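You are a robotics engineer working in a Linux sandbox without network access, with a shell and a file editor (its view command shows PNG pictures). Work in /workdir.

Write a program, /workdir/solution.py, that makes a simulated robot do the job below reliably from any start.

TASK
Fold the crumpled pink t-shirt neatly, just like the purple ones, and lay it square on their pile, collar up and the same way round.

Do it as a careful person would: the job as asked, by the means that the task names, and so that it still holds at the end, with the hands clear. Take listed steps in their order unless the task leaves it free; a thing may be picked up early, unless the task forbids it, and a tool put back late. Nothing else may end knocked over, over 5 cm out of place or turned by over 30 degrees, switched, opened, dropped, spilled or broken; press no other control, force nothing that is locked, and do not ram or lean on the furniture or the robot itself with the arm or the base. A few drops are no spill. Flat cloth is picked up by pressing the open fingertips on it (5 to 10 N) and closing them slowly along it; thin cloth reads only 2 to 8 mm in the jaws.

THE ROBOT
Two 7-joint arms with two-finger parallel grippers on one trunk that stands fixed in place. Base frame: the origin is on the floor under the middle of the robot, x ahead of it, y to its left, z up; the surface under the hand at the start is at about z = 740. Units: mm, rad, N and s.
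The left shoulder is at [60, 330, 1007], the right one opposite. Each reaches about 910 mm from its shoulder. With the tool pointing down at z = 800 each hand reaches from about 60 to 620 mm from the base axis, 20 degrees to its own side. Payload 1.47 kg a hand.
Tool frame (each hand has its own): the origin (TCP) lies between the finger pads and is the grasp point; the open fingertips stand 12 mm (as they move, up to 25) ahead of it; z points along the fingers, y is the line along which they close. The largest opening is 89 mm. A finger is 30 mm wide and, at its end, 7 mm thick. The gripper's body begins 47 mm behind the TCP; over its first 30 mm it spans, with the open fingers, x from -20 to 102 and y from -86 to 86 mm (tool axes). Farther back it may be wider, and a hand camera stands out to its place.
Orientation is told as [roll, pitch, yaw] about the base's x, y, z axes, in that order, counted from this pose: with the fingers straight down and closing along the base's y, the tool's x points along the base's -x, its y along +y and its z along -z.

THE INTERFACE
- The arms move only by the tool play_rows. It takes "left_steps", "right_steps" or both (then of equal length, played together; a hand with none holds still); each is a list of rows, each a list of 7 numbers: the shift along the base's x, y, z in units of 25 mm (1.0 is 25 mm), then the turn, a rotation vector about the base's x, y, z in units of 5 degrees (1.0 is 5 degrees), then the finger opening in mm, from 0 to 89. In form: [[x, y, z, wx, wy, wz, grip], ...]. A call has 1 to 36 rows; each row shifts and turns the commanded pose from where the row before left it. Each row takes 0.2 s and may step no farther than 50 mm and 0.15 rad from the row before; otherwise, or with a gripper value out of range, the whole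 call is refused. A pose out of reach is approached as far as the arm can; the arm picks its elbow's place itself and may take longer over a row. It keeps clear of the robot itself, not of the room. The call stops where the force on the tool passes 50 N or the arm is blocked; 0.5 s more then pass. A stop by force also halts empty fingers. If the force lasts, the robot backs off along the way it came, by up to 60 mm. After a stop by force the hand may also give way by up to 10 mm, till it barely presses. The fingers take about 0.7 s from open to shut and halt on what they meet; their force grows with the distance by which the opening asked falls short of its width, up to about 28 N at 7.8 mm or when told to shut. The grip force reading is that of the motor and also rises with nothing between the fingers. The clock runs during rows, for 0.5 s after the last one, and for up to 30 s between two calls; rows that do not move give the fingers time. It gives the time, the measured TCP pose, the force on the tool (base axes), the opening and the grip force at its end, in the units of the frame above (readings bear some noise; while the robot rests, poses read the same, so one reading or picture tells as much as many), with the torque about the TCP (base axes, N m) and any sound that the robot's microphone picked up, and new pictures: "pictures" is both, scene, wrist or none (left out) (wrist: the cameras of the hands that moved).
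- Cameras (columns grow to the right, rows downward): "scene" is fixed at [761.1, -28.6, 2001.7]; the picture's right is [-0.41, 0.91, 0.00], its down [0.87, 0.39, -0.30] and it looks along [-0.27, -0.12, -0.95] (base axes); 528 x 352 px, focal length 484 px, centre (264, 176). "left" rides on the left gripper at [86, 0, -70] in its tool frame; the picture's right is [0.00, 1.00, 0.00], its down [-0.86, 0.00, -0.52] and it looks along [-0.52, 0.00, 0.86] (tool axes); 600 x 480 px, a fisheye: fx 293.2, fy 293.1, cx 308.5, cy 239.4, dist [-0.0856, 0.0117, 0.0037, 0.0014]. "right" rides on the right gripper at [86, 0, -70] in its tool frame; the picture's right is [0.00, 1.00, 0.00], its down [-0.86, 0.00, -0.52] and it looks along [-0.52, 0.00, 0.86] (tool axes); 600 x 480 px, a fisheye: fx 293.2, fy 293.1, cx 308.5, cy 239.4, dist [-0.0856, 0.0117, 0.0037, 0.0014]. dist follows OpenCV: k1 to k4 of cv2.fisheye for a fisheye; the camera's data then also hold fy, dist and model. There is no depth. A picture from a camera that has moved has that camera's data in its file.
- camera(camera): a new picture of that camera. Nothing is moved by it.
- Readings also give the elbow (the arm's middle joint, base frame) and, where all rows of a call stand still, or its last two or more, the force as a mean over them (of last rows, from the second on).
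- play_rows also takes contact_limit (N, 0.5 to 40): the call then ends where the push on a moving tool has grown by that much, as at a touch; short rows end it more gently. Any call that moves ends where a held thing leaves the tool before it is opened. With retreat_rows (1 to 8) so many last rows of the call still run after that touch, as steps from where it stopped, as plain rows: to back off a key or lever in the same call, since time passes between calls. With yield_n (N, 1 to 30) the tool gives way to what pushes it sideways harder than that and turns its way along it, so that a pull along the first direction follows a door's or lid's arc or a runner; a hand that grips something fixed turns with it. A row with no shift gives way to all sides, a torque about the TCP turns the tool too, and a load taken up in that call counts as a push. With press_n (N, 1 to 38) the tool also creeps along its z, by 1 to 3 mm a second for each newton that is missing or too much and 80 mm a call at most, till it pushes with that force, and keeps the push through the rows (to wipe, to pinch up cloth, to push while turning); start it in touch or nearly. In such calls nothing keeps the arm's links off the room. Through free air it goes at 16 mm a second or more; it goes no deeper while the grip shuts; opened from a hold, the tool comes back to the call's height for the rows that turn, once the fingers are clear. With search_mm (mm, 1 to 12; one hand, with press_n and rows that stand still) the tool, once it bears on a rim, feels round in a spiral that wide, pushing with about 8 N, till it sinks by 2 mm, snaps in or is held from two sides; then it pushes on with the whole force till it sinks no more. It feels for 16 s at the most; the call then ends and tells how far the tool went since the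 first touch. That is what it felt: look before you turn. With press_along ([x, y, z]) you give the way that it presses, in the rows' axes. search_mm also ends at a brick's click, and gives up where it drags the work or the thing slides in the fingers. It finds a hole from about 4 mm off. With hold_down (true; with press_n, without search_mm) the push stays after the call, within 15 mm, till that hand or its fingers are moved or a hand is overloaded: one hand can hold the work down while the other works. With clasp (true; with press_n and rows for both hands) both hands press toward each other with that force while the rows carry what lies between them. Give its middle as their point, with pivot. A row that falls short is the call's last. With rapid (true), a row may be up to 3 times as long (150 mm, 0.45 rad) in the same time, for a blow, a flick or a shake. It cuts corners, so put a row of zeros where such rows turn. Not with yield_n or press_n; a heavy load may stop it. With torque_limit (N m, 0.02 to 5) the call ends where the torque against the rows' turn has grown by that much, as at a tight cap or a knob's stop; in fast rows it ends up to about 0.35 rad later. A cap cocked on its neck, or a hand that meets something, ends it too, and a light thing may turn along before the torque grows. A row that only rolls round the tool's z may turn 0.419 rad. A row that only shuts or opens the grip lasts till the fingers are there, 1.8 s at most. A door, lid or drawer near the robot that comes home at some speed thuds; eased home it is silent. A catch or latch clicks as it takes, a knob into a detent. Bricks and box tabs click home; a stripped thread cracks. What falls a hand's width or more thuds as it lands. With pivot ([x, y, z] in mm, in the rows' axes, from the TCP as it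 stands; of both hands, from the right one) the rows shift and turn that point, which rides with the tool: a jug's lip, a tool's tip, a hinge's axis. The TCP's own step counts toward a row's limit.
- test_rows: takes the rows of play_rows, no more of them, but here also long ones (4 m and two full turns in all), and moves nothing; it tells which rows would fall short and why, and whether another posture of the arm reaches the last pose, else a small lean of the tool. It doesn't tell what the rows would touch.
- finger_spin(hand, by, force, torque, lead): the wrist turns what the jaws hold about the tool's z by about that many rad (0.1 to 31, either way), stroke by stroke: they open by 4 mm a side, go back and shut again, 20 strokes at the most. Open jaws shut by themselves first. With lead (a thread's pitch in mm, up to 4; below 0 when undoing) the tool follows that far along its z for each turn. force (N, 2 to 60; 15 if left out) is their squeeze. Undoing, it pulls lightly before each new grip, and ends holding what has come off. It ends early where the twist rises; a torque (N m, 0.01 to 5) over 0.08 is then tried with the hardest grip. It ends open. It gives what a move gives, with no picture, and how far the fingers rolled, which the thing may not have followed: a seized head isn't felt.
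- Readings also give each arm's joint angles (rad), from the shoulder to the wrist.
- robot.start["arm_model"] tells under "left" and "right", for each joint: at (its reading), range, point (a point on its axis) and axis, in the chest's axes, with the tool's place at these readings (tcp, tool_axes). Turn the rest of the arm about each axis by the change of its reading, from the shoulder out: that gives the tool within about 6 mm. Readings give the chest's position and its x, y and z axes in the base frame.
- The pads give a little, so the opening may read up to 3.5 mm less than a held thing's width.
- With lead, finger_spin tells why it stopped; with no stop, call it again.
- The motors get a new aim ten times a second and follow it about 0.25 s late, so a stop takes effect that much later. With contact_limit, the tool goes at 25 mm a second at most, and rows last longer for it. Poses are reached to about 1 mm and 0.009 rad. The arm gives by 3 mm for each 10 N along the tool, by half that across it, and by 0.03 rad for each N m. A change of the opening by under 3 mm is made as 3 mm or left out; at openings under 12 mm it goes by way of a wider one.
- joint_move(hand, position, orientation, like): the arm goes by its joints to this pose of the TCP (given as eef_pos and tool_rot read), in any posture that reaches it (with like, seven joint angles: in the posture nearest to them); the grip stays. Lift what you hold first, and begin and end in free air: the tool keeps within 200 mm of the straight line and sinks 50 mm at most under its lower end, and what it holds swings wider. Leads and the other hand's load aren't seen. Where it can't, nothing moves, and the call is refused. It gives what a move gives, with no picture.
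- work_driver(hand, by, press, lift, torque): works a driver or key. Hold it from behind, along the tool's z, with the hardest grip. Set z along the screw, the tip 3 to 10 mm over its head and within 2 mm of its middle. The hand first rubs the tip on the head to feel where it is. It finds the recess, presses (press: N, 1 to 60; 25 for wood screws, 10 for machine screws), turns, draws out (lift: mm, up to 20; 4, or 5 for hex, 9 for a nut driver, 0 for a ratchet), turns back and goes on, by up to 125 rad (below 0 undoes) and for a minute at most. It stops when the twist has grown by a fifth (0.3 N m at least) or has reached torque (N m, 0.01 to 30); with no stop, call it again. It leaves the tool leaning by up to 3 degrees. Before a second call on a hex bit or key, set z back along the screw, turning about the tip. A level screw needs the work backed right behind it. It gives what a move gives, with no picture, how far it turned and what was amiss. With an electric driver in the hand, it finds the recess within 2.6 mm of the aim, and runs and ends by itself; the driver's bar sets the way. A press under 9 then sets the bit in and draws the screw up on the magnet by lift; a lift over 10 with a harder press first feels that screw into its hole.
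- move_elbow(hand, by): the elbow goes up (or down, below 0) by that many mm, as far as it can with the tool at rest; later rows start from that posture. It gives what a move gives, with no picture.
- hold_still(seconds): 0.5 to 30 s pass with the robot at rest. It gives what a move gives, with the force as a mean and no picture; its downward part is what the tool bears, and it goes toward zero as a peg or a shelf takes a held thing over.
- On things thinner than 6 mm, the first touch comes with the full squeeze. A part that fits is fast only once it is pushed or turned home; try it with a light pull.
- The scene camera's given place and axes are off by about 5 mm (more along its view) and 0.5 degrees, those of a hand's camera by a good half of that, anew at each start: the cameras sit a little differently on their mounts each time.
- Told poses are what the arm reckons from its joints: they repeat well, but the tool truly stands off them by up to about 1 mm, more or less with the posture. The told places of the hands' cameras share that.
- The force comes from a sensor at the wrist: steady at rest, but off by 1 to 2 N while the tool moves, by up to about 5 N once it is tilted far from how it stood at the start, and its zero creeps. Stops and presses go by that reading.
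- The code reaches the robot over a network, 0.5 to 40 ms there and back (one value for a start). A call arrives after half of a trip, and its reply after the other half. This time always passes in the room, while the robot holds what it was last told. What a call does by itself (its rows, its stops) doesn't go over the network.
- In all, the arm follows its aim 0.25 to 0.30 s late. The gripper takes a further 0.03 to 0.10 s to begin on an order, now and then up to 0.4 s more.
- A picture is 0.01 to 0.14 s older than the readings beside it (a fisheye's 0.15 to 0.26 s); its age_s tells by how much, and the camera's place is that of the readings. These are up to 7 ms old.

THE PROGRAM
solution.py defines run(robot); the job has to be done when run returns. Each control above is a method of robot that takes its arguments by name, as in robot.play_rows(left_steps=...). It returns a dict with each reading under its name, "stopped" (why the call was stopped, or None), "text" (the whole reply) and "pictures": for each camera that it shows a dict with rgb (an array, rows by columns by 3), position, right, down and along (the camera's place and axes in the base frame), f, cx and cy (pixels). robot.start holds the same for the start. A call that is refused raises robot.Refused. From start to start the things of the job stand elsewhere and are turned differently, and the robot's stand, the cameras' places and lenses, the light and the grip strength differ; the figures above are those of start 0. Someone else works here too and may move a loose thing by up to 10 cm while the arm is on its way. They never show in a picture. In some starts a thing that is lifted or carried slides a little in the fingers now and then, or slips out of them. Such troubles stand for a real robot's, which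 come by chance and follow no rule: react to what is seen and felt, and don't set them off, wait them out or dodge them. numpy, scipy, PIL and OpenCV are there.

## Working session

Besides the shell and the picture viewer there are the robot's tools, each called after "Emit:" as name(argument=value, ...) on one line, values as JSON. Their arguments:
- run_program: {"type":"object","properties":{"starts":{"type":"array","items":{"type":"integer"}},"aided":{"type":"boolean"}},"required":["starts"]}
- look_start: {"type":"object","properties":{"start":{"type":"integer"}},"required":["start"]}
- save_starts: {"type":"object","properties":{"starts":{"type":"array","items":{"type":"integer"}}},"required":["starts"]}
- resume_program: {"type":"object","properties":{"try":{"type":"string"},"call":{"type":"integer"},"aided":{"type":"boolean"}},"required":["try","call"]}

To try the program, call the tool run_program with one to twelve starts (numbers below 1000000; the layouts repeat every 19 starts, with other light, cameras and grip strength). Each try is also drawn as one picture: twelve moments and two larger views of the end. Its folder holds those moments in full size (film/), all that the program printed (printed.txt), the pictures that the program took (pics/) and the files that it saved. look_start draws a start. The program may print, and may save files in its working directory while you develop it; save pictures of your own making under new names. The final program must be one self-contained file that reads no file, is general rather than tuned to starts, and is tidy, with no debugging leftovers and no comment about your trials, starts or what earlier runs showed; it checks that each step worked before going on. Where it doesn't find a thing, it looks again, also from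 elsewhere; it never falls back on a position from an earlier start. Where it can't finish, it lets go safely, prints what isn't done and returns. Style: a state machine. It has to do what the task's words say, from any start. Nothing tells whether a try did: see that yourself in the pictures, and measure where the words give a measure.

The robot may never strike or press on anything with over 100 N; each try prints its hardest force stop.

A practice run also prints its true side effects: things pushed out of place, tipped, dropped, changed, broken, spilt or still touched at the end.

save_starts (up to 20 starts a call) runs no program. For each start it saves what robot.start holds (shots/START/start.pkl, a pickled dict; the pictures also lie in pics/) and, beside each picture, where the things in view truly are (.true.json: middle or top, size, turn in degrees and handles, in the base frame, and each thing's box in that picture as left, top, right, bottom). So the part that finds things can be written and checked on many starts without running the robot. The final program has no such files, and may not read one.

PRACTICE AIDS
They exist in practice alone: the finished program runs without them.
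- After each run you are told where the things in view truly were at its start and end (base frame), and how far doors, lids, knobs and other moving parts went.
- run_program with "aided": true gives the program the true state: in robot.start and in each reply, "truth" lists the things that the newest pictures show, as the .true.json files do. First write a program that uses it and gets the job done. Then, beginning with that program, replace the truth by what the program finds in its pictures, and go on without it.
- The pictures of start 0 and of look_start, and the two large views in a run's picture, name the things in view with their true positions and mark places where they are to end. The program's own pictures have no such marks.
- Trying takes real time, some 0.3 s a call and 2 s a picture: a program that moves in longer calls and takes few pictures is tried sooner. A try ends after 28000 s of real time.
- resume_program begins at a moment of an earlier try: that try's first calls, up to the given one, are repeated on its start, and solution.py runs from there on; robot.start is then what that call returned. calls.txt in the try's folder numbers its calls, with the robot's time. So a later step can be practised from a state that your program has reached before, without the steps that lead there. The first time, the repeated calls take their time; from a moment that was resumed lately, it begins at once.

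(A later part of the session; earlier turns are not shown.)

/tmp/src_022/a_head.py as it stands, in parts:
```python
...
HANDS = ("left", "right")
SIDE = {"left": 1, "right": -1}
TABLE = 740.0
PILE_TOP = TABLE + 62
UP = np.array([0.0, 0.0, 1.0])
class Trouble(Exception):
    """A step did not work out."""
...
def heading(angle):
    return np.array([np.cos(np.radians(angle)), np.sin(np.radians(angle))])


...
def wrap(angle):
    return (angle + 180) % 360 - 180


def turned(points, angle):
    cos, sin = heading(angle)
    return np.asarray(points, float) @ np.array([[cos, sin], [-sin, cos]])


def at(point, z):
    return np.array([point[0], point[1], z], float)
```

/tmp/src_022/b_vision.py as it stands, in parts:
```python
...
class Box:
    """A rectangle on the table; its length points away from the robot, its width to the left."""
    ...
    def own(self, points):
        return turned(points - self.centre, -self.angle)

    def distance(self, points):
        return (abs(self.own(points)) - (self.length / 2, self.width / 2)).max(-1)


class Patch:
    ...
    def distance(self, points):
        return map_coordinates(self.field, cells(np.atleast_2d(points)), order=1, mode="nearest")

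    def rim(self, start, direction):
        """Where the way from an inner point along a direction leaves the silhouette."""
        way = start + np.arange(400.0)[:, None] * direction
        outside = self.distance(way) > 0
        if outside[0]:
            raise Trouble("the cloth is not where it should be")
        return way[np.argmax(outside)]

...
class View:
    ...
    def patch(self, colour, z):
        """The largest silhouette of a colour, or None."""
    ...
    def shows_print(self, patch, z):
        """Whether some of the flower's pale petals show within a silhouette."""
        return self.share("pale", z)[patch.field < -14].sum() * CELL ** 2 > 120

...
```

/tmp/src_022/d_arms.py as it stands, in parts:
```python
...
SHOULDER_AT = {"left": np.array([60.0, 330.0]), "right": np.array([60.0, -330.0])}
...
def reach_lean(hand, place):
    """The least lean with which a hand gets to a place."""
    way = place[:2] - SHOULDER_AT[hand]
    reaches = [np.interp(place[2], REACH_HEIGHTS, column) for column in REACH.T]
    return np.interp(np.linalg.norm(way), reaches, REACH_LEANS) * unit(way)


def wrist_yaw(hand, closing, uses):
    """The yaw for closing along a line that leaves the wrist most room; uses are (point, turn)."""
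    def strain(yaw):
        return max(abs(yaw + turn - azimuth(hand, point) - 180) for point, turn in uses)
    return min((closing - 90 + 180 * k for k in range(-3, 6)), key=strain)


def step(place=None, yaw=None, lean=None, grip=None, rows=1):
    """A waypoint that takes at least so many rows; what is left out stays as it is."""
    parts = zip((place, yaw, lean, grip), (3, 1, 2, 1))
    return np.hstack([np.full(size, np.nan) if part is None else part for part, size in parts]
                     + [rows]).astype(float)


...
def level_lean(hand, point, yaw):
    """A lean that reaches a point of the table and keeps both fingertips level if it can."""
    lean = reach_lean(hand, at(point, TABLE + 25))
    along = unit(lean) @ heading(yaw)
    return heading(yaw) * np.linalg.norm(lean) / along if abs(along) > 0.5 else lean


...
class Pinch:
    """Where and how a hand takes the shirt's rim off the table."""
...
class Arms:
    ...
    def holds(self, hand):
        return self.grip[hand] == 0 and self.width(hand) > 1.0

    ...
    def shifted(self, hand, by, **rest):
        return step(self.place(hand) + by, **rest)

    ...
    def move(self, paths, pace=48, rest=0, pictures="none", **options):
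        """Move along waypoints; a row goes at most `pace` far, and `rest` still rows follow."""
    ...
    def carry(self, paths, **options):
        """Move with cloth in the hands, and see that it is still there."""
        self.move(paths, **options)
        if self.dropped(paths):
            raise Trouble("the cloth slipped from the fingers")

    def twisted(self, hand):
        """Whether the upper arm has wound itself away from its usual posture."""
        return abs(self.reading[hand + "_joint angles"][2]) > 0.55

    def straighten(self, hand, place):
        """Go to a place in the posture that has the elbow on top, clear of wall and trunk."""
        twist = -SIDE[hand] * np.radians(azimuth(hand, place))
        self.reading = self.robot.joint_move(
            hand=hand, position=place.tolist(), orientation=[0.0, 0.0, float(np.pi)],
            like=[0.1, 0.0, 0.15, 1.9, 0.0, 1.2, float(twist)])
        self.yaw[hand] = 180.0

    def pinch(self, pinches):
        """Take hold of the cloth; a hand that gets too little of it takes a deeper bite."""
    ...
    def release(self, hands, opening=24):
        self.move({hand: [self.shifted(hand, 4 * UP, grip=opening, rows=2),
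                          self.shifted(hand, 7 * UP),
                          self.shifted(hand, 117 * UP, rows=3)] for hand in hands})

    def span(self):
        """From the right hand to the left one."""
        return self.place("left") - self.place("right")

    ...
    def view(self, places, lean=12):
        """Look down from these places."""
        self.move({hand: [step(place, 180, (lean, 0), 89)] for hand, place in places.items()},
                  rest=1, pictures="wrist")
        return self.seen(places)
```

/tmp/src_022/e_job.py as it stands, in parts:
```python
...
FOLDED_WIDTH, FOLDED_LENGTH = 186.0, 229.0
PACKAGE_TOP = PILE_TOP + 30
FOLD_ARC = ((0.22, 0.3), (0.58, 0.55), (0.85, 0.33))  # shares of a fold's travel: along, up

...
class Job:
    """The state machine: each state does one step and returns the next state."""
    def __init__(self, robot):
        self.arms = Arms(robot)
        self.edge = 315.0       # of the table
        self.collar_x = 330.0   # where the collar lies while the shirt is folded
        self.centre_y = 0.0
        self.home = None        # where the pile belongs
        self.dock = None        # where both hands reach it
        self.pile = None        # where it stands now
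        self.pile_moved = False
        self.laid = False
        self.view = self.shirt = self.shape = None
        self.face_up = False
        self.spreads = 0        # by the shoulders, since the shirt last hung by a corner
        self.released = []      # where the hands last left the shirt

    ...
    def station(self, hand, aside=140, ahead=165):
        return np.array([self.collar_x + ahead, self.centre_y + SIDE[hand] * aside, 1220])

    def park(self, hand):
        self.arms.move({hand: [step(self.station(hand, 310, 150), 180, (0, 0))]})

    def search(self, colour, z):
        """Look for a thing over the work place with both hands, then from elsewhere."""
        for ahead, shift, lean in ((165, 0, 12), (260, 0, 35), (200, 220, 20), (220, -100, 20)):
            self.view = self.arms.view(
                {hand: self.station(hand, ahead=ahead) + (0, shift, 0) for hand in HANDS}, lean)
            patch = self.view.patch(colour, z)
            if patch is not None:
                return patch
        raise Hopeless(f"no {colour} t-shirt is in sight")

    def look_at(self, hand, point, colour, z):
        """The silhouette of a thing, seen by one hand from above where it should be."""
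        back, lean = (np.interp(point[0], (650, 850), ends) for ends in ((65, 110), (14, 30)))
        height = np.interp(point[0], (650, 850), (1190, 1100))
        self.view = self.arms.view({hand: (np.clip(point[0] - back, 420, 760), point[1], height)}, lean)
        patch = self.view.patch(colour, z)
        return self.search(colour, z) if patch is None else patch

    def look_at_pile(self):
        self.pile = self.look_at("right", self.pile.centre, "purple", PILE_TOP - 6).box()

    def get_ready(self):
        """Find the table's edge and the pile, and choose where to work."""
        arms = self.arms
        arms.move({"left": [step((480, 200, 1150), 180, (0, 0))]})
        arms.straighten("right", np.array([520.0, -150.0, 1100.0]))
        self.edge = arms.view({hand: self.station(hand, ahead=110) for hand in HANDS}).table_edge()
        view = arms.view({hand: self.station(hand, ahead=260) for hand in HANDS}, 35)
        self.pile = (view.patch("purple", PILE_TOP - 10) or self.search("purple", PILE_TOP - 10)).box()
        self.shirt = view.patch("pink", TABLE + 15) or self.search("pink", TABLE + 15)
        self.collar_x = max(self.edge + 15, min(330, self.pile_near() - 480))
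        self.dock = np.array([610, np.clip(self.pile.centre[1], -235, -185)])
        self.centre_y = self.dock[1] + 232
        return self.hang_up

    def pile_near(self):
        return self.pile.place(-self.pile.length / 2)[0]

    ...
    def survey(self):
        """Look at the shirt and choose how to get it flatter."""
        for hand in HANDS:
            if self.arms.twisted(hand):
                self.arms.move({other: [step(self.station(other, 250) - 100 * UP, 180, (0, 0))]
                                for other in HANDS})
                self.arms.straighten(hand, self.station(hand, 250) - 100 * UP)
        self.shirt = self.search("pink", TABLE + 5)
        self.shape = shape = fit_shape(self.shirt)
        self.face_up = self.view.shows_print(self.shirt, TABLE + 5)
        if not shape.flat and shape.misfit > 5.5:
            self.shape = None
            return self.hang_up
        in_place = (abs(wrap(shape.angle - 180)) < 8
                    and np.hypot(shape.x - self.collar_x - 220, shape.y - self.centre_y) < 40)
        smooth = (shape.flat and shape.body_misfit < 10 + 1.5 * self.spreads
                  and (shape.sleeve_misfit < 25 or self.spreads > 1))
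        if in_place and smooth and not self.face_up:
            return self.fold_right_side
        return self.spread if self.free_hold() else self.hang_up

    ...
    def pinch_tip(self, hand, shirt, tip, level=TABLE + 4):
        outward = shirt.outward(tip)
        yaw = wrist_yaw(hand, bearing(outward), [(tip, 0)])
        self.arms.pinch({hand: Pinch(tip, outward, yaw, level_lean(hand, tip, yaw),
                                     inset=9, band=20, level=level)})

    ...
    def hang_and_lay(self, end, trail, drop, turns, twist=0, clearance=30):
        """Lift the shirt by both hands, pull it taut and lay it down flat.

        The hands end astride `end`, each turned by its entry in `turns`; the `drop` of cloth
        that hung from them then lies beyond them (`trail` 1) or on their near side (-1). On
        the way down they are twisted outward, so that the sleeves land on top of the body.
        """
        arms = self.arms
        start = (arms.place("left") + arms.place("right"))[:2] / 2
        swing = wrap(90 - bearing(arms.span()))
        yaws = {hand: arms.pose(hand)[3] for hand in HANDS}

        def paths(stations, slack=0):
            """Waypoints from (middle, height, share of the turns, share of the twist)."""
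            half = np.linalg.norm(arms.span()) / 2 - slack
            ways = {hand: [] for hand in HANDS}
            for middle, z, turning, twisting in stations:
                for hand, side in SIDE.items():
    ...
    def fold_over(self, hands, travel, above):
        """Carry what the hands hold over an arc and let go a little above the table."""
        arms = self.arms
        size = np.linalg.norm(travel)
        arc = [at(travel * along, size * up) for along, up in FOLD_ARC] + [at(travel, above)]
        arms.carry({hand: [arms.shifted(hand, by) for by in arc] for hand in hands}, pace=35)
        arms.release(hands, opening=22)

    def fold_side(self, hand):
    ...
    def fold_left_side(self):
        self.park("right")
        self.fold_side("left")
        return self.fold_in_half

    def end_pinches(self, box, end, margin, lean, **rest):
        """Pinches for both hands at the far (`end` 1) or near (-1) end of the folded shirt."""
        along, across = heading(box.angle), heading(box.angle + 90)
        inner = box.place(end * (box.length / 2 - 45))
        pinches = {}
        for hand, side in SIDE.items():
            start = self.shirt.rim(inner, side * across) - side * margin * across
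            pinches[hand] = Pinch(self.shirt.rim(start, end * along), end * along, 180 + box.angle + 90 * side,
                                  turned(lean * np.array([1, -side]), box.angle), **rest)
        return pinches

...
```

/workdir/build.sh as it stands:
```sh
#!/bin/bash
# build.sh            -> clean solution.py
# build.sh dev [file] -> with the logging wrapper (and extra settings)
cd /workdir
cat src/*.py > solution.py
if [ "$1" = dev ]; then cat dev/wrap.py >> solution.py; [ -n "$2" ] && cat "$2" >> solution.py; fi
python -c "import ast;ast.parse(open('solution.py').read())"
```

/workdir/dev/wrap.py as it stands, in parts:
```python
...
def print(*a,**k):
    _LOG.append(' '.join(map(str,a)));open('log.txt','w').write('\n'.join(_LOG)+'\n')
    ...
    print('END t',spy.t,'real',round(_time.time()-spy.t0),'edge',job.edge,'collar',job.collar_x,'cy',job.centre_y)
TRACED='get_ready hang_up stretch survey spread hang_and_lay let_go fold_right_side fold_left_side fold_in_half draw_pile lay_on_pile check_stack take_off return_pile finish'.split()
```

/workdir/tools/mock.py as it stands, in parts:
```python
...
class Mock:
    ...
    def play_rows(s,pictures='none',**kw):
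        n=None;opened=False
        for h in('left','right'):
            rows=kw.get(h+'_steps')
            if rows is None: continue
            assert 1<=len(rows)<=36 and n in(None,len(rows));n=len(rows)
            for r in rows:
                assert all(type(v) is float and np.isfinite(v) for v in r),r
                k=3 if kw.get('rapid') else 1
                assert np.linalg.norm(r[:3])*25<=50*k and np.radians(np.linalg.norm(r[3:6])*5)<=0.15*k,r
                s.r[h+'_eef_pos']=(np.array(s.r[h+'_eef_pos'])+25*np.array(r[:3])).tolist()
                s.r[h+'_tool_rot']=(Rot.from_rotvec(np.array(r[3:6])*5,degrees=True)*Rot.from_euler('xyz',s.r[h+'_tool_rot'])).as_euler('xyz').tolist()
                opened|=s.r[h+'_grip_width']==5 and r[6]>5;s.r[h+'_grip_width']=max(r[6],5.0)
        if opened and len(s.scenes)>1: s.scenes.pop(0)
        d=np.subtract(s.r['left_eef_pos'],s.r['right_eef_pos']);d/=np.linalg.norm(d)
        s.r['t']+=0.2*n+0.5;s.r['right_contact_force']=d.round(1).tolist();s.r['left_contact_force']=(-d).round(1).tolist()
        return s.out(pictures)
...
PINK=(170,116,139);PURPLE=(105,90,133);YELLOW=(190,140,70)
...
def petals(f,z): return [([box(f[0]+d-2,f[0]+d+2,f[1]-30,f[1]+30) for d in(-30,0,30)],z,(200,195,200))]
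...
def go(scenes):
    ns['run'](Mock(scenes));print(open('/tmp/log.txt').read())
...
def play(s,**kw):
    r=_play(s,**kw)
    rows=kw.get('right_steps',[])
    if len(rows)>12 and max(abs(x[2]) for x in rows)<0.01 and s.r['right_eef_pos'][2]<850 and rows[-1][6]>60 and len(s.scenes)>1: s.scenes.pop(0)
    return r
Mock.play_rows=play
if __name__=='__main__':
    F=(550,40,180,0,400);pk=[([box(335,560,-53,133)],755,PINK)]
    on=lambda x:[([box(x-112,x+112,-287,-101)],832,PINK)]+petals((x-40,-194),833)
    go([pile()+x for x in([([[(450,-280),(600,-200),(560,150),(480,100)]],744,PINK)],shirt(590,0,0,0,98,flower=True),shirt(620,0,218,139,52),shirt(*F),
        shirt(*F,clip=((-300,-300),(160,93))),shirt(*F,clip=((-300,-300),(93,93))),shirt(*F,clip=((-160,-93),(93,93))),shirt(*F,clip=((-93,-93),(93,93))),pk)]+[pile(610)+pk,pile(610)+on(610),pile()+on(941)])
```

```bash
cd /workdir; python - <<'E'
p='src/e_job.py';s=open(p).read()
i=s.index("    def end_pinches(self")
s=s[:i]+'''    def pinch_both(self, box, points, outward, turn, **rest):
        """Take a point in each hand, with the hands leaning apart and their cameras outside."""
        pinches, above = {}, {}
        for hand, side in SIDE.items():
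            yaw = 180 + box.angle + side * (90 + turn)
            lean = lean_apart(hand, at(points[hand], TABLE + 25))
            pinches[hand] = Pinch(points[hand], heading(box.angle + outward + side * turn), yaw, lean, **rest)
            above[hand] = [step((np.clip(points[hand][0], 450, 630), box.centre[1] + 180 * side, 1020), yaw, (0, 0))]
        self.arms.move(above)
        self.arms.pinch(pinches)

    def turn_hem_back(self):
        """Fold the hem back beyond the collar, which frees its place for the pile."""
        arms, strip = self.arms, self.shirt.box()
        if strip.length < 400 or strip.width > FOLDED_WIDTH + 30:
            raise Trouble("the sides are not folded neatly")
        along, across = heading(strip.angle), heading(strip.angle + 90)
        inner = strip.place(strip.length / 2 - 45)
        points = {hand: self.shirt.rim(self.shirt.rim(inner, side * across) - 24 * side * across, along)
                  for hand, side in SIDE.items()}
        self.pinch_both(strip, points, 0, 0, **HEM_BITE)
        end = max(strip.place(-strip.length / 2)[0] - 12, self.edge + 32)
        self.fold_over(HANDS, along * (end - arms.middle()[0]), 16)
        self.shirt = self.search("pink", TABLE + 15)
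        box = self.shirt.box()
        if not (200 < box.length < 290 and box.width < FOLDED_WIDTH + 45):
            raise Trouble("the hem does not lie over the collar")
        fold = strip.own(self.shirt.outline)[:, 0].max()
        self.dock = replace(self.pile, centre=strip.place(fold + 25 + self.pile.length / 2), angle=strip.angle)
        return self.draw_pile

    # ------------------------------------------------------------ stacking

    def slide_pile(self, goal):
        """Press on the bare pile's top and slide it to a place."""
        arms, z = self.arms, PILE_TOP + 28
        for _ in range(4):
            self.untwist()
            self.park("left")
            self.look_at_pile()
            pile = self.pile
            if np.linalg.norm(goal.centre - pile.centre) < 14 and abs(goal.angle - pile.angle) < 4:
                return
            if self.home is None:
                self.home = pile
            spot = min(0, 885 - max(pile.centre[0], goal.centre[0]))
            start, end = pile.place(spot), goal.place(spot)
            leans = [(np.interp(np.linalg.norm(place - SHOULDER_AT["right"]), (680, 830), (40, 55)), 0)
                     for place in (start, end)]
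            arms.move({"right": [step(at(start - (60, 0), PILE_TOP + 120), 180 + pile.angle, leans[0], 70),
                                 step(at(start, PILE_TOP + 45)), step(at(start, z))]})
            arms.move({"right": [step(rows=5), step(at(start + (end - start) / 30, z), rows=2),
                                 step(at(start + (end - start) / 4, z), rows=6),
                                 step(at(end, z), 180 + goal.angle, leans[1], rows=4)]},
                      pace=16, press_n=9, press_along=[0, 0, -1])
            arms.move({"right": [arms.shifted("right", 60 * UP)]})
            self.pile = goal
        raise Trouble("the pile does not come along")

    def draw_pile(self):
        """Bring the pile right behind the folded shirt, where both hands reach it."""
        self.slide_pile(self.dock)
        return self.lay_hem_on_pile

    def carry_over_pile(self, stations):
        """Carry an end of the shirt along the pile: (way from its near side, height over it, turn)."""
        arms, pile = self.arms, self.pile
        half = np.linalg.norm(arms.span()) / 2 + 2
        paths = {hand: [] for hand in HANDS}
        for along, height, turn in stations:
            for hand, side in SIDE.items():
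                place = at(pile.place(along - pile.length / 2, side * half), PILE_TOP + height)
                paths[hand].append(step(place, 180 + pile.angle + side * (90 + turn), lean_apart(hand, place)))
        arms.carry(paths, pace=30)
        arms.release(HANDS, opening=28)

    def lay_hem_on_pile(self):
        """Unfold the hem again, now onto the pile."""
        self.shirt = self.search("pink", TABLE + 10)
        back = -heading(self.pile.angle)
        points = {hand: self.shirt.rim(place - 60 * back, back) for hand, place in zip(HANDS, self.released)}
        self.pinch_both(self.pile, points, 180, 0, **HEM_BITE)
        start = self.pile.own(self.arms.middle())[0] + self.pile.length / 2
        self.carry_over_pile(((start + 25, 20, 0), (-130, 100, 0), (-20, 125, 0), (90, 90, 0),
                              (HEM_ON_PILE - 12, 36, 0)))
        return self.fold_collar_over

    def fold_collar_over(self):
        """Take the shoulders and fold the collar half over onto the hem half."""
        pile = self.pile
        self.shirt = self.search("pink", TABLE + 6)
        upper = pile.own((self.view.patch("pink", PILE_TOP + 8) or self.shirt).outline) + (pile.length / 2, 0)
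        hem = np.median(upper[(upper[:, 0] > 100) & (abs(upper[:, 1]) < 55), 0])
        print("hem", hem, "sides", upper[upper[:, 0] > 10, 1].min(), upper[upper[:, 0] > 10, 1].max())
        points = {}
        for hand, side in SIDE.items():
            corner = self.shirt.outline[np.argmax(self.shirt.outline @ heading(pile.angle + 180 - 58 * side))]
            points[hand] = corner - 6 * side * heading(pile.angle + 90)
        self.pinch_both(pile, points, 180, -32, inset=10, opening=30, force=8, level=TABLE + 6, band=5)
        end = np.clip(377 - hem, 185, 220)
        self.carry_over_pile(((-170, 50, -25), (-118, 152, -10), (-10, 197, 0), (95, 162, 10),
                              (end - 28, 88, 22), (end, 48, 22)))
        return self.check_stack

    def check_stack(self):
        """See that the package lies square on the pile, flower up."""
        self.park("left")
        self.shirt = self.look_at("right", self.pile.centre, "pink", PACKAGE_TOP)
        self.package = self.shirt.box()
        self.laid = (self.view.shows_print(self.shirt, PACKAGE_TOP)
                     and self.pile.distance(self.shirt.outline).max() < 30)
        print("package", self.package, "pile", self.pile, self.laid)
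        return self.push_pile_back if self.laid else self.take_off

    def take_off(self):
        """Put the shirt aside and the pile back, to begin afresh."""
        arms = self.arms
        aside = np.array([self.edge + 150, self.home.centre[1]])
        for _ in range(3):
            self.untwist()
            shirt = self.search("pink", TABLE + 10)
            if shirt.outline[:, 0].max() < self.edge + 330 and shirt.centre[1] < self.centre_y - 150:
                self.slide_pile(self.home)
                self.home = None
                return self.survey
            self.park("left")
            tip = shirt.outline[np.argmin(shirt.outline[:, 0])]
            on_pile = self.pile.distance(tip) < 40
            if on_pile:
                shirt = self.view.patch("pink", PACKAGE_TOP) or shirt
                tip = shirt.outline[np.argmin(shirt.outline[:, 0])]
            self.pinch_tip("right", shirt, tip, PACKAGE_TOP - 10 if on_pile else TABLE + 4)
            arms.carry({"right": [step(at(arms.place("right"), 1000)),
                                  step(at(aside + (60, 100), 1280), 180, (5, 0)), step(at(aside, 1250)),
                                  step(at(aside, TABLE + 100), lean=(0, 0))]})
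            arms.release(["right"], opening=50)
        raise Trouble("the shirt does not come off the pile")

    def push(self, hand, start, end, facing):
        """Push the pile by its lowest shirt with both open fingers, which face along `facing`."""
        def behind(box, gap):
            way = heading(box.angle + facing)
            point = box.centre - way * (gap + 19 + (FOLDED_WIDTH if facing else FOLDED_LENGTH) / 2)
            lean = reach_lean(hand, at(point, TABLE + 20))
            ahead, aslant = max(lean @ way, 24), lean @ turned(way, 90)
            tilt = np.radians([ahead, abs(aslant)])
            z = TABLE + 2.5 + 12 * np.cos(tilt[0]) + 15 * np.sin(tilt[0]) + 50 * np.sin(tilt[1])
            return at(point, z), 180 + box.angle - facing, turned((ahead, aslant), box.angle + facing)

        arms = self.arms
        place, yaw, lean = behind(start, 28)
        clear = at(-45 * heading(start.angle + facing), 130)
        arms.move({hand: [step(place + clear + 80 * UP, yaw, lean / 2, 89), step(place + clear, lean=lean),
                          step(place + clear / 4), step(place)]})
        arms.move({hand: [step(*behind(start, -8), rows=5), step(*behind(end, 0))]}, pace=18)
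        arms.move({hand: [arms.shifted(hand, clear * (1, 1, 0.1)), arms.shifted(hand, clear * (1.2, 1.2, 1.3))]})
        self.pile = end

    def push_pile_back(self):
        """Push the pile back to where it stood: first sideways, then away from the robot."""
        home = self.home
        offset = self.pile.centre - self.package.centre
        for _ in range(5):
            pile = self.pile
            way = home.centre - pile.centre
            if way[1] < -45 and pile.centre[0] < 760:
                self.park("right")
                self.push("left", pile, replace(home, centre=pile.centre + (0, way[1])), -90)
            elif way[0] > 20:
                self.untwist()
                self.push("right", pile, home, 0)
            else:
                break
            self.park("left")
            package = self.look_at("right", self.pile.centre, "pink", PACKAGE_TOP).box()
            self.pile = replace(self.pile, centre=package.centre + offset)
        if np.linalg.norm(self.pile.centre - home.centre) < 45:
            self.home = None
        return self.finish

    def finish(self):
        self.park("right")
        if self.home is not None:
            print("Not done: the pile is not back in its place.")

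    def let_go(self):
        """Put down what the hands hold, and go on from how things now lie."""
        arms = self.arms
        holding = [hand for hand in HANDS if arms.holds(hand)]
        if holding:
            arms.move({hand: [step(at(arms.place(hand), min(arms.place(hand)[2], 900)))] for hand in holding})
        arms.move({hand: [step(grip=50, rows=3), step(at(arms.place(hand), 1000))] for hand in HANDS})
        self.released = []
        if self.pile is None:
            return self.get_ready
        if self.laid:
            return self.push_pile_back
        return self.survey if self.home is None else self.take_off


def run(robot):
    Job(robot).run()
'''
s=s.replace("PACKAGE_TOP = PILE_TOP + 30\n","PACKAGE_TOP = PILE_TOP + 22\nHEM_ON_PILE = 175.0  # from the pile's near side\nHEM_BITE = dict(inset=13, opening=38, force=8, level=TABLE + 6, thickness=1.5)\n")
s=s.replace('''        self.home = None        # where the pile belongs
        self.dock = None        # where both hands reach it
        self.pile = None        # where it stands now
        self.pile_moved = False
''','''        self.pile = None        # where it stands now
        self.home = None        # where it belongs, as long as it is away from there
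        self.dock = None        # where the shirt is laid on it
        self.package = None
''')
s=s.replace('''        self.collar_x = max(self.edge + 15, min(330, self.pile_near() - 480))
        self.dock = np.array([610, np.clip(self.pile.centre[1], -235, -185)])
        self.centre_y = self.dock[1] + 232
''','''        self.collar_x = max(self.edge + 50, 300)
        self.centre_y = np.clip(self.pile.centre[1] + 255, 0, 100)
''')
s=s.replace('''        """Look at the shirt and choose how to get it flatter."""
        for hand in HANDS:
            if self.arms.twisted(hand):
                self.arms.move({other: [step(self.station(other, 250) - 100 * UP, 180, (0, 0))]
                                for other in HANDS})
                self.arms.straighten(hand, self.station(hand, 250) - 100 * UP)
''','''        """Look at the shirt and choose how to get it flatter."""
        self.untwist()
''')
s=s.replace('''    def search(self, colour, z):''','''    def untwist(self):
        for hand in HANDS:
            if self.arms.twisted(hand):
                self.arms.move({other: [step(self.station(other, 250) - 100 * UP, 180, (0, 0))]
                                for other in HANDS})
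                self.arms.straighten(hand, self.station(hand, 250) - 100 * UP)

    def search(self, colour, z):''')
s=s.replace('''        arms.release(hands, opening=22)
''','''        self.released = [arms.place(hand)[:2] for hand in hands]
        arms.release(hands, opening=22)
''')
s=s.replace("return self.fold_in_half","return self.turn_hem_back")
s=s.replace('''        start = (arms.place("left") + arms.place("right"))[:2] / 2
''','''        start = arms.middle()
''')
open(p,'w').write(s)
p='src/d_arms.py';s=open(p).read()
s=s.replace('''def wrist_yaw(''','''def lean_apart(hand, place):
    """A lean that reaches a place and keeps the hand clear of the other one beside it."""
    ahead, aside = reach_lean(hand, place)
    return np.array([ahead, -SIDE[hand] * max(-SIDE[hand] * aside, 15)])


def wrist_yaw(''')
s=s.replace('''    def span(self):''','''    def middle(self):
        return (self.place("left") + self.place("right"))[:2] / 2

    def span(self):''')
open(p,'w').write(s)
p='dev/wrap.py';s=open(p).read()
s=s.replace("fold_in_half draw_pile lay_on_pile check_stack take_off return_pile finish","turn_hem_back draw_pile lay_hem_on_pile fold_collar_over check_stack take_off push_pile_back finish")
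open(p,'w').write(s)
E
cat > /tmp/j1.py <<'E'
def FIRST(job):
    job.edge=316;job.collar_x=327.5;job.centre_y=-1.2
    job.pile=Box(np.array([936,-242.]),0,217,185)
    job.shirt=job.search('pink',TABLE+10)
    return job.turn_hem_back
STOP_AT=('take_off','let_go')
E
./build.sh dev /tmp/j1.py
python - <<'E'
s=open('/workdir/tools/mock.py').read()
i=s.index("if __name__=='__main__':")
s=s[:i]+'''if __name__=='__main__':
    F=(585,60,180,0,400);pk=[([box(335,570,-33,153)],755,PINK)]
    on=lambda x,y:[([box(x-112,x+112,y-93,y+93)],824,PINK)]+petals((x-40,y),825)
    strip=[([box(400,590,-33,153)],745,PINK),([box(590,770,-33,153)],810,PINK)]
    tail=[pile()+pk,pile(705,60)+pk,pile(705,60)+strip,pile(705,60)+on(705,60),pile(705,-194)+on(705,-194),pile()+on(941,-194)]
    first=[pile()+x for x in([([[(450,-280),(600,-200),(560,150),(480,100)]],744,PINK)],shirt(590,0,0,0,98,flower=True),shirt(620,0,218,139,52),shirt(*F),
        shirt(*F,clip=((-300,-300),(160,93))),shirt(*F,clip=((-300,-300),(93,93))),shirt(*F,clip=((-160,-93),(93,93))),shirt(*F,clip=((-93,-93),(93,93))))]
    go((first[-1:] if len(sys.argv)>1 else first)+tail)
'''
s=s.replace('''    rows=kw.get('right_steps',[])
    if len(rows)>12 and max(abs(x[2]) for x in rows)<0.01 and s.r['right_eef_pos'][2]<850 and rows[-1][6]>60 and len(s.scenes)>1: s.scenes.pop(0)
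''','''    for h in('left','right'):
        rows=kw.get(h+'_steps',[])
        if len(rows)>12 and max(abs(x[2]) for x in rows)<0.1 and s.r[h+'_eef_pos'][2]<850 and rows[-1][6]>60 and len(s.scenes)>1: s.scenes.pop(0)
''')
open('/workdir/tools/mock.py','w').write(s)
E
python tools/mock.py back | sed 's/ F\[[^]]*\] w[0-9.]* e\[[^]]*\] q\[[^]]*\]//g; s/real=[0-9]*//' | cut -c1-150 | tail -70
```

```text
#2 t=8.2 n=12 dt=2.9   L[630,240,1020,270,0,0] R[630,-120,1020,90,0,0]
#3 t=9.9 n=6 dt=1.7  PIC L[762,162,893,270,18,-15] R[742,-41,884,90,28,15]
   border [800. 130.] out 0 along -1.0 shift [-1.  0.]
   border [800. -10.] out 0 along -1.0 shift [-1.  0.]
#4 t=11.0 n=3 dt=1.1   L[786,130,778,270,18,-15] R[786,-10,778,90,28,15]
#5 t=12.3 n=4 dt=1.3   L[786,130,778,270,18,-15] R[786,-10,778,90,28,15]
#6 t=16.8 n=20 dt=4.5   L[363,130,794,270,18,-15] R[363,-10,794,90,28,15]
#7 t=18.5 n=6 dt=1.7   L[363,130,911,270,18,-15] R[363,-10,911,90,28,15]
#8 t=21.6 n=13 dt=3.1  PIC L[492,139,1220,180,12,0] R[492,-141,1220,180,12,0]
   box [453.  60.] 0.0 236 190 fill 0.98
== draw_pile
#9 t=22.9 n=4 dt=1.3   L[492,249,1120,180,0,0] R[492,-251,1120,180,0,0]
#10 t=24.9 n=0 dt=2.0   R[492,-251,1120,180,0,0]
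#11 t=26.0 n=3 dt=1.1   L[478,309,1220,180,0,0]
#12 t=27.9 n=7 dt=1.9  PIC R[760,-242,1100,180,30,0]
   box [ 944. -193.] 0.0 226 184 fill 0.99
#13 t=30.2 n=9 dt=2.3   R[885,-193,830,180,55,0]
#14 t=36.7 n=30 dt=6.5   R[644,60,830,180,42,0]
#15 t=37.6 n=2 dt=0.9   R[644,60,890,180,42,0]
#16 t=39.9 n=9 dt=2.3   L[492,249,1120,180,0,0] R[492,-251,1120,180,0,0]
#17 t=41.9 n=0 dt=2.0   R[492,-251,1120,180,0,0]
#18 t=43.0 n=3 dt=1.1   L[478,309,1220,180,0,0]
#19 t=45.3 n=9 dt=2.3  PIC R[626,60,1166,180,18,0]
   box [705.  60.] 0.0 224 186 fill 0.98
== lay_hem_on_pile
#20 t=47.2 n=7 dt=1.9  PIC L[492,139,1220,180,12,0] R[492,-141,1220,180,12,0]
#21 t=50.1 n=12 dt=2.9   L[450,240,1020,270,0,0] R[450,-120,1020,90,0,0]
#22 t=51.6 n=5 dt=1.5  PIC L[332,162,898,270,0,-15] R[332,-42,898,90,0,15]
   border [332. 130.] out 180 along -3.0 shift [ 3. -1.]
   border [332. -10.] out 180 along -3.0 shift [ 3. -1.]
#23 t=52.7 n=3 dt=1.1   L[348,129,777,270,0,-15] R[348,-11,777,90,0,15]
#24 t=54.0 n=4 dt=1.3   L[348,129,777,270,0,-15] R[348,-11,777,90,0,15]
#25 t=58.3 n=19 dt=4.3   L[756,132,838,270,8,-15] R[756,-12,838,90,17,15]
#26 t=60.0 n=6 dt=1.7   L[756,132,955,270,8,-15] R[756,-12,955,90,17,15]
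== fold_collar_over
#27 t=63.1 n=13 dt=3.1  PIC L[492,139,1220,180,12,0] R[492,-141,1220,180,12,0]
hem 177.0 sides -94.0 94.0
#28 t=65.2 n=8 dt=2.1   L[450,240,1020,238,0,0] R[450,-120,1020,122,0,0]
#29 t=66.7 n=5 dt=1.5  PIC L[402,178,898,238,0,-15] R[400,-58,898,122,0,15]
   border [402. 146.] out 148 along 2.6 shift [-0.9  3.5]
   border [400. -26.] out -148 along 0.9 shift [ 0.8 -3.1]
#30 t=67.8 n=3 dt=1.1   L[410,144,777,238,0,-15] R[409,-24,777,122,0,15]
#31 t=69.1 n=4 dt=1.3   L[410,144,777,238,0,-15] R[409,-24,777,122,0,15]
#32 t=73.8 n=21 dt=4.7   L[793,146,850,292,16,-15] R[793,-26,850,68,25,15]
#33 t=75.5 n=6 dt=1.7   L[793,146,967,292,16,-15] R[793,-26,967,68,25,15]
== check_stack
#34 t=79.0 n=15 dt=3.5   L[478,309,1220,180,0,0]
#35 t=82.7 n=16 dt=3.7  PIC R[628,60,1165,180,18,0]
   box [706.  60.] 0.0 226 190 fill 0.97
package Box(centre=array([706.,  60.]), angle=np.float64(0.0), length=np.float64(226.0), width=np.float64(190.0)) pile Box(centre=array([705.,  60.]),
== push_pile_back
#36 t=85.0 n=9 dt=2.3   R[478,-311,1220,180,0,0]
#37 t=89.1 n=18 dt=4.1   L[705,200,760,270,0,-24]
#38 t=93.4 n=19 dt=4.3   L[705,-81,773,270,15,-24]
#39 t=94.9 n=5 dt=1.5   L[705,-27,942,270,15,-24]
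#40 t=97.8 n=12 dt=2.9   L[478,309,1220,180,0,0]
#41 t=99.5 n=6 dt=1.7  PIC R[628,-193,1165,180,18,0]
   box [ 706. -194.] 0.0 226 190 fill 0.97
#42 t=100.8 n=4 dt=1.3   L[492,249,1120,180,0,0] R[492,-251,1120,180,0,0]
#43 t=102.8 n=0 dt=2.0   R[492,-251,1120,180,0,0]
#44 t=105.3 n=10 dt=2.5   R[544,-194,760,180,24,0]
#45 t=109.4 n=18 dt=4.1   R[810,-193,762,180,24,3]
#46 t=110.9 n=5 dt=1.5   R[756,-193,931,180,24,3]
#47 t=112.0 n=3 dt=1.1   L[478,309,1220,180,0,0]
#48 t=113.5 n=5 dt=1.5  PIC R[760,-193,1100,180,30,0]
   box [ 941. -194.] 0.0 228 186 fill 0.99
== finish
#49 t=115.4 n=7 dt=1.9   R[478,-311,1220,180,0,0]
END t 115.39999999999999 real 2 edge 316 collar 327.5 cy -1.2
```

```bash
cd /workdir; python - <<'E'
p='src/e_job.py';s=open(p).read()
i=s.index("    def pinch_both(self");j=s.index("    # ------------------------------------------------------------ stacking")
s=s[:i]+'''    def pinch_corners(self, box, end, slant, **bite):
        """Take the strip's two corners at its far (`end` 1) or near (-1) end.

        The corners are the points that lie farthest out at `slant` to the strip's length.
        The hands lean apart, with their cameras on the outside.
        """
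        outline, pinches, above = self.shirt.outline, {}, {}
        for hand, side in SIDE.items():
            corner = outline[np.argmax(outline @ turned(heading(slant) * (end, side), box.angle))]
            point = corner - 7 * side * heading(box.angle + 90)
            yaw = 180 + box.angle + side * (90 + end * CORNER_TURN)
            lean = heading(yaw) * np.clip(np.linalg.norm(level_lean(hand, point, yaw)), 16, 35)
            pinches[hand] = Pinch(point, turned(heading(CORNER_TURN) * (end, side), box.angle), yaw, lean,
                                  force=8, level=TABLE + 6, band=5, **bite)
            above[hand] = [step((np.clip(point[0], 450, 630), box.centre[1] + 180 * side, 1020), yaw, (0, 0))]
        self.arms.move(above)
        self.arms.pinch(pinches)

    def flip_corners(self, box, stations):
        """Carry the corners along a box and let go; stations are (along, height, outward turn)."""
        arms = self.arms
        half = np.linalg.norm(arms.span()) / 2 + 2
        paths = {hand: [] for hand in HANDS}
        for along, z, turn in stations:
            for hand, side in SIDE.items():
                place = at(box.place(along, side * half), z)
                paths[hand].append(step(place, 180 + box.angle + side * (90 + turn), lean_apart(hand, place)))
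        arms.carry(paths, pace=32)
        arms.release(HANDS, opening=28)

    def turn_hem_back(self):
        """Fold the hem back beyond the collar, which frees its place for the pile."""
        strip = self.shirt.box()
        if strip.length < 400 or strip.width > FOLDED_WIDTH + 30:
            raise Trouble("the sides are not folded neatly")
        self.pinch_corners(strip, 1, 40, **HEM_BITE)
        start = strip.own(self.arms.middle())[0]
        end = max(-strip.length / 2 - 12, self.edge + 32 - strip.centre[0])
        self.flip_corners(strip, [(start + (end - start) * along, TABLE + height, turn) for along, height, turn in (
            (0.05, 85, 28), (0.22, 175, 15), (0.52, 230, 0), (0.84, 160, -15), (1, 45, -22))])
        self.shirt = self.search("pink", TABLE + 15)
        box = self.shirt.box()
        if not (200 < box.length < 290 and box.width < FOLDED_WIDTH + 45):
            raise Trouble("the hem does not lie over the collar")
        fold = strip.own(self.shirt.outline)[:, 0].max()
        self.dock = replace(self.pile, centre=strip.place(fold + 25 + self.pile.length / 2), angle=strip.angle)
        return self.draw_pile

'''+s[j:]
i=s.index("    def carry_over_pile(self");j=s.index("    def check_stack(self")
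s=s[:i]+'''    def near_side(self):
        """The pile's box, shifted so that its origin is the middle of the pile's near side."""
        return replace(self.pile, centre=self.pile.place(-self.pile.length / 2))

    def lay_hem_on_pile(self):
        """Unfold the hem again, now onto the pile."""
        self.shirt = self.search("pink", TABLE + 10)
        side = self.near_side()
        self.pinch_corners(side, -1, 30, **HEM_BITE)
        start = side.own(self.arms.middle())[0]
        self.flip_corners(side, [(along, PILE_TOP + height, turn) for along, height, turn in (
            (start + 25, 20, -28), (-130, 100, -15), (-20, 125, 0), (90, 90, 15), (HEM_ON_PILE - 12, 38, 22))])
        return self.fold_collar_over

    def fold_collar_over(self):
        """Take the shoulders and fold the collar half over onto the hem half."""
        side = self.near_side()
        self.shirt = self.search("pink", TABLE + 6)
        along, across = side.own((self.view.patch("pink", PILE_TOP + 8) or self.shirt).outline).T
        hem = np.median(along[(along > 100) & (abs(across) < 55)])
        print("hem", hem, "sides", across[along > 10].min(), across[along > 10].max())
        self.pinch_corners(side, -1, 58, inset=10, opening=30)
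        end = np.clip(377 - hem, 185, 220)
        self.flip_corners(side, [(along, PILE_TOP + height, turn) for along, height, turn in (
            (-170, 50, -25), (-118, 152, -10), (-10, 197, 0), (95, 162, 10), (end - 28, 88, 22), (end, 48, 22))])
        return self.check_stack

'''+s[j:]
s=s.replace("HEM_BITE = dict(inset=13, opening=38, force=8, level=TABLE + 6, thickness=1.5)","HEM_BITE = dict(inset=13, opening=38, thickness=1.5)\nCORNER_TURN = 32.0  # of the fingers' line from the strip's length, at its corners")
s=s.replace("np.clip(self.pile.centre[1] + 255, 0, 100)","np.clip(self.pile.centre[1] + 235, 0, 90)")
s=s.replace('''        self.released = [arms.place(hand)[:2] for hand in hands]
        arms.release(hands, opening=22)
''','''        arms.release(hands, opening=22)
''')
s=s.replace('''            self.untwist()
            self.park("left")
            self.look_at_pile()
            pile = self.pile
            if np.linalg.norm(goal.centre - pile.centre) < 14 and abs(goal.angle - pile.angle) < 4:
                return
''','''            self.untwist()
            self.park("left")
            self.look_at_pile()
            pile = self.pile
            if np.linalg.norm(goal.centre - pile.centre) < 16 and abs(goal.angle - pile.angle) < 4:
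                return
''')
open(p,'w').write(s)
E
./build.sh dev /tmp/j1.py; python tools/mock.py back | sed 's/ F\[[^]]*\] w[0-9.]* e\[[^]]*\] q\[[^]]*\]//g; s/real=[0-9]*//' | cut -c1-150 | head -52 | grep -v "^#1[0-9] "
```

```text
#1 t=5.3 n=24 dt=5.3  PIC L[492,139,1220,180,12,0] R[492,-141,1220,180,12,0]
== turn_hem_back
   box [587.  60.] 0.0 424 186 fill 0.97
#2 t=9.0 n=16 dt=3.7   L[630,240,1020,302,0,0] R[630,-120,1020,58,0,0]
#3 t=10.7 n=6 dt=1.7  PIC L[771,184,893,302,12,-19] R[760,-82,881,58,19,30]
   border [796. 143.] out 32 along 5.9 shift [3.2 6.1]
   border [798. -21.] out -32 along 2.1 shift [ 0.4 -3.4]
#4 t=11.8 n=3 dt=1.1   L[788,142,778,302,12,-19] R[787,-18,778,58,19,30]
#5 t=13.1 n=4 dt=1.3   L[788,142,778,302,12,-19] R[787,-18,778,58,19,30]
#6 t=17.8 n=21 dt=4.7   L[363,142,785,248,0,-15] R[363,-22,785,112,0,15]
#7 t=19.5 n=6 dt=1.7   L[363,142,902,248,0,-15] R[363,-22,902,112,0,15]
#8 t=22.0 n=10 dt=2.5  PIC L[492,139,1220,180,12,0] R[492,-141,1220,180,12,0]
   box [453.  60.] 0.0 236 190 fill 0.98
== draw_pile
#9 t=23.3 n=4 dt=1.3   L[492,249,1120,180,0,0] R[492,-251,1120,180,0,0]
   box [ 944. -193.] 0.0 226 184 fill 0.99
   box [705.  60.] 0.0 224 186 fill 0.98
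== lay_hem_on_pile
#20 t=47.6 n=7 dt=1.9  PIC L[492,139,1220,180,12,0] R[492,-141,1220,180,12,0]
#21 t=49.7 n=8 dt=2.1   L[450,240,1020,238,0,0] R[450,-120,1020,122,0,0]
#22 t=51.2 n=5 dt=1.5  PIC L[352,174,897,238,-8,-14] R[352,-54,897,122,-8,14]
   border [334. 145.] out 148 along 2.7 shift [-2.3  1.5]
   border [334. -25.] out -148 along 2.7 shift [-2.3 -1.5]
#23 t=52.3 n=3 dt=1.1   L[343,140,777,238,-8,-14] R[343,-20,777,122,-8,14]
#24 t=53.6 n=4 dt=1.3   L[343,140,777,238,-8,-14] R[343,-20,777,122,-8,14]
#25 t=57.5 n=17 dt=3.9   L[756,142,840,292,8,-15] R[756,-22,840,68,17,15]
#26 t=59.2 n=6 dt=1.7   L[756,142,957,292,8,-15] R[756,-22,957,68,17,15]
== fold_collar_over
#27 t=62.9 n=16 dt=3.7  PIC L[492,139,1220,180,12,0] R[492,-141,1220,180,12,0]
hem 177.0 sides -94.0 94.0
#28 t=65.0 n=8 dt=2.1   L[450,240,1020,238,0,0] R[450,-120,1020,122,0,0]
#29 t=66.3 n=4 dt=1.3  PIC L[420,174,897,238,-8,-14] R[418,-54,897,122,-8,14]
   border [402. 145.] out 148 along 3.2 shift [-1.2  4.1]
   border [400. -25.] out -148 along 0.4 shift [ 1.1 -2.5]
#30 t=67.4 n=3 dt=1.1   L[409,144,777,238,-8,-14] R[410,-22,777,122,-8,14]
#31 t=68.7 n=4 dt=1.3   L[409,144,777,238,-8,-14] R[410,-22,777,122,-8,14]
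#32 t=73.4 n=21 dt=4.7   L[793,145,850,292,16,-15] R[793,-25,850,68,25,15]
#33 t=75.1 n=6 dt=1.7   L[793,145,967,292,16,-15] R[793,-25,967,68,25,15]
== check_stack
#34 t=78.6 n=15 dt=3.5   L[478,309,1220,180,0,0]
#35 t=82.3 n=16 dt=3.7  PIC R[628,60,1165,180,18,0]
   box [706.  60.] 0.0 226 190 fill 0.97
```

```bash
cd /workdir; ls; wc -l src/*.py; cat /tmp/j1.py; cat build.sh
```

```text
build.sh
dev
pics
runs
shots
solution.py
src
start0
tools
view
   59 src/a_head.py
  168 src/b_vision.py
  116 src/c_model.py
  239 src/d_arms.py
  506 src/e_job.py
 1088 total
def FIRST(job):
    job.edge=316;job.collar_x=327.5;job.centre_y=-1.2
    job.pile=Box(np.array([936,-242.]),0,217,185)
    job.shirt=job.search('pink',TABLE+10)
    return job.turn_hem_back
STOP_AT=('take_off','let_go')
#!/bin/bash
# build.sh            -> clean solution.py
# build.sh dev [file] -> with the logging wrapper (and extra settings)
cd /workdir
cat src/*.py > solution.py
if [ "$1" = dev ]; then cat dev/wrap.py >> solution.py; [ -n "$2" ] && cat "$2" >> solution.py; fi
python -c "import ast;ast.parse(open('solution.py').read())"
```

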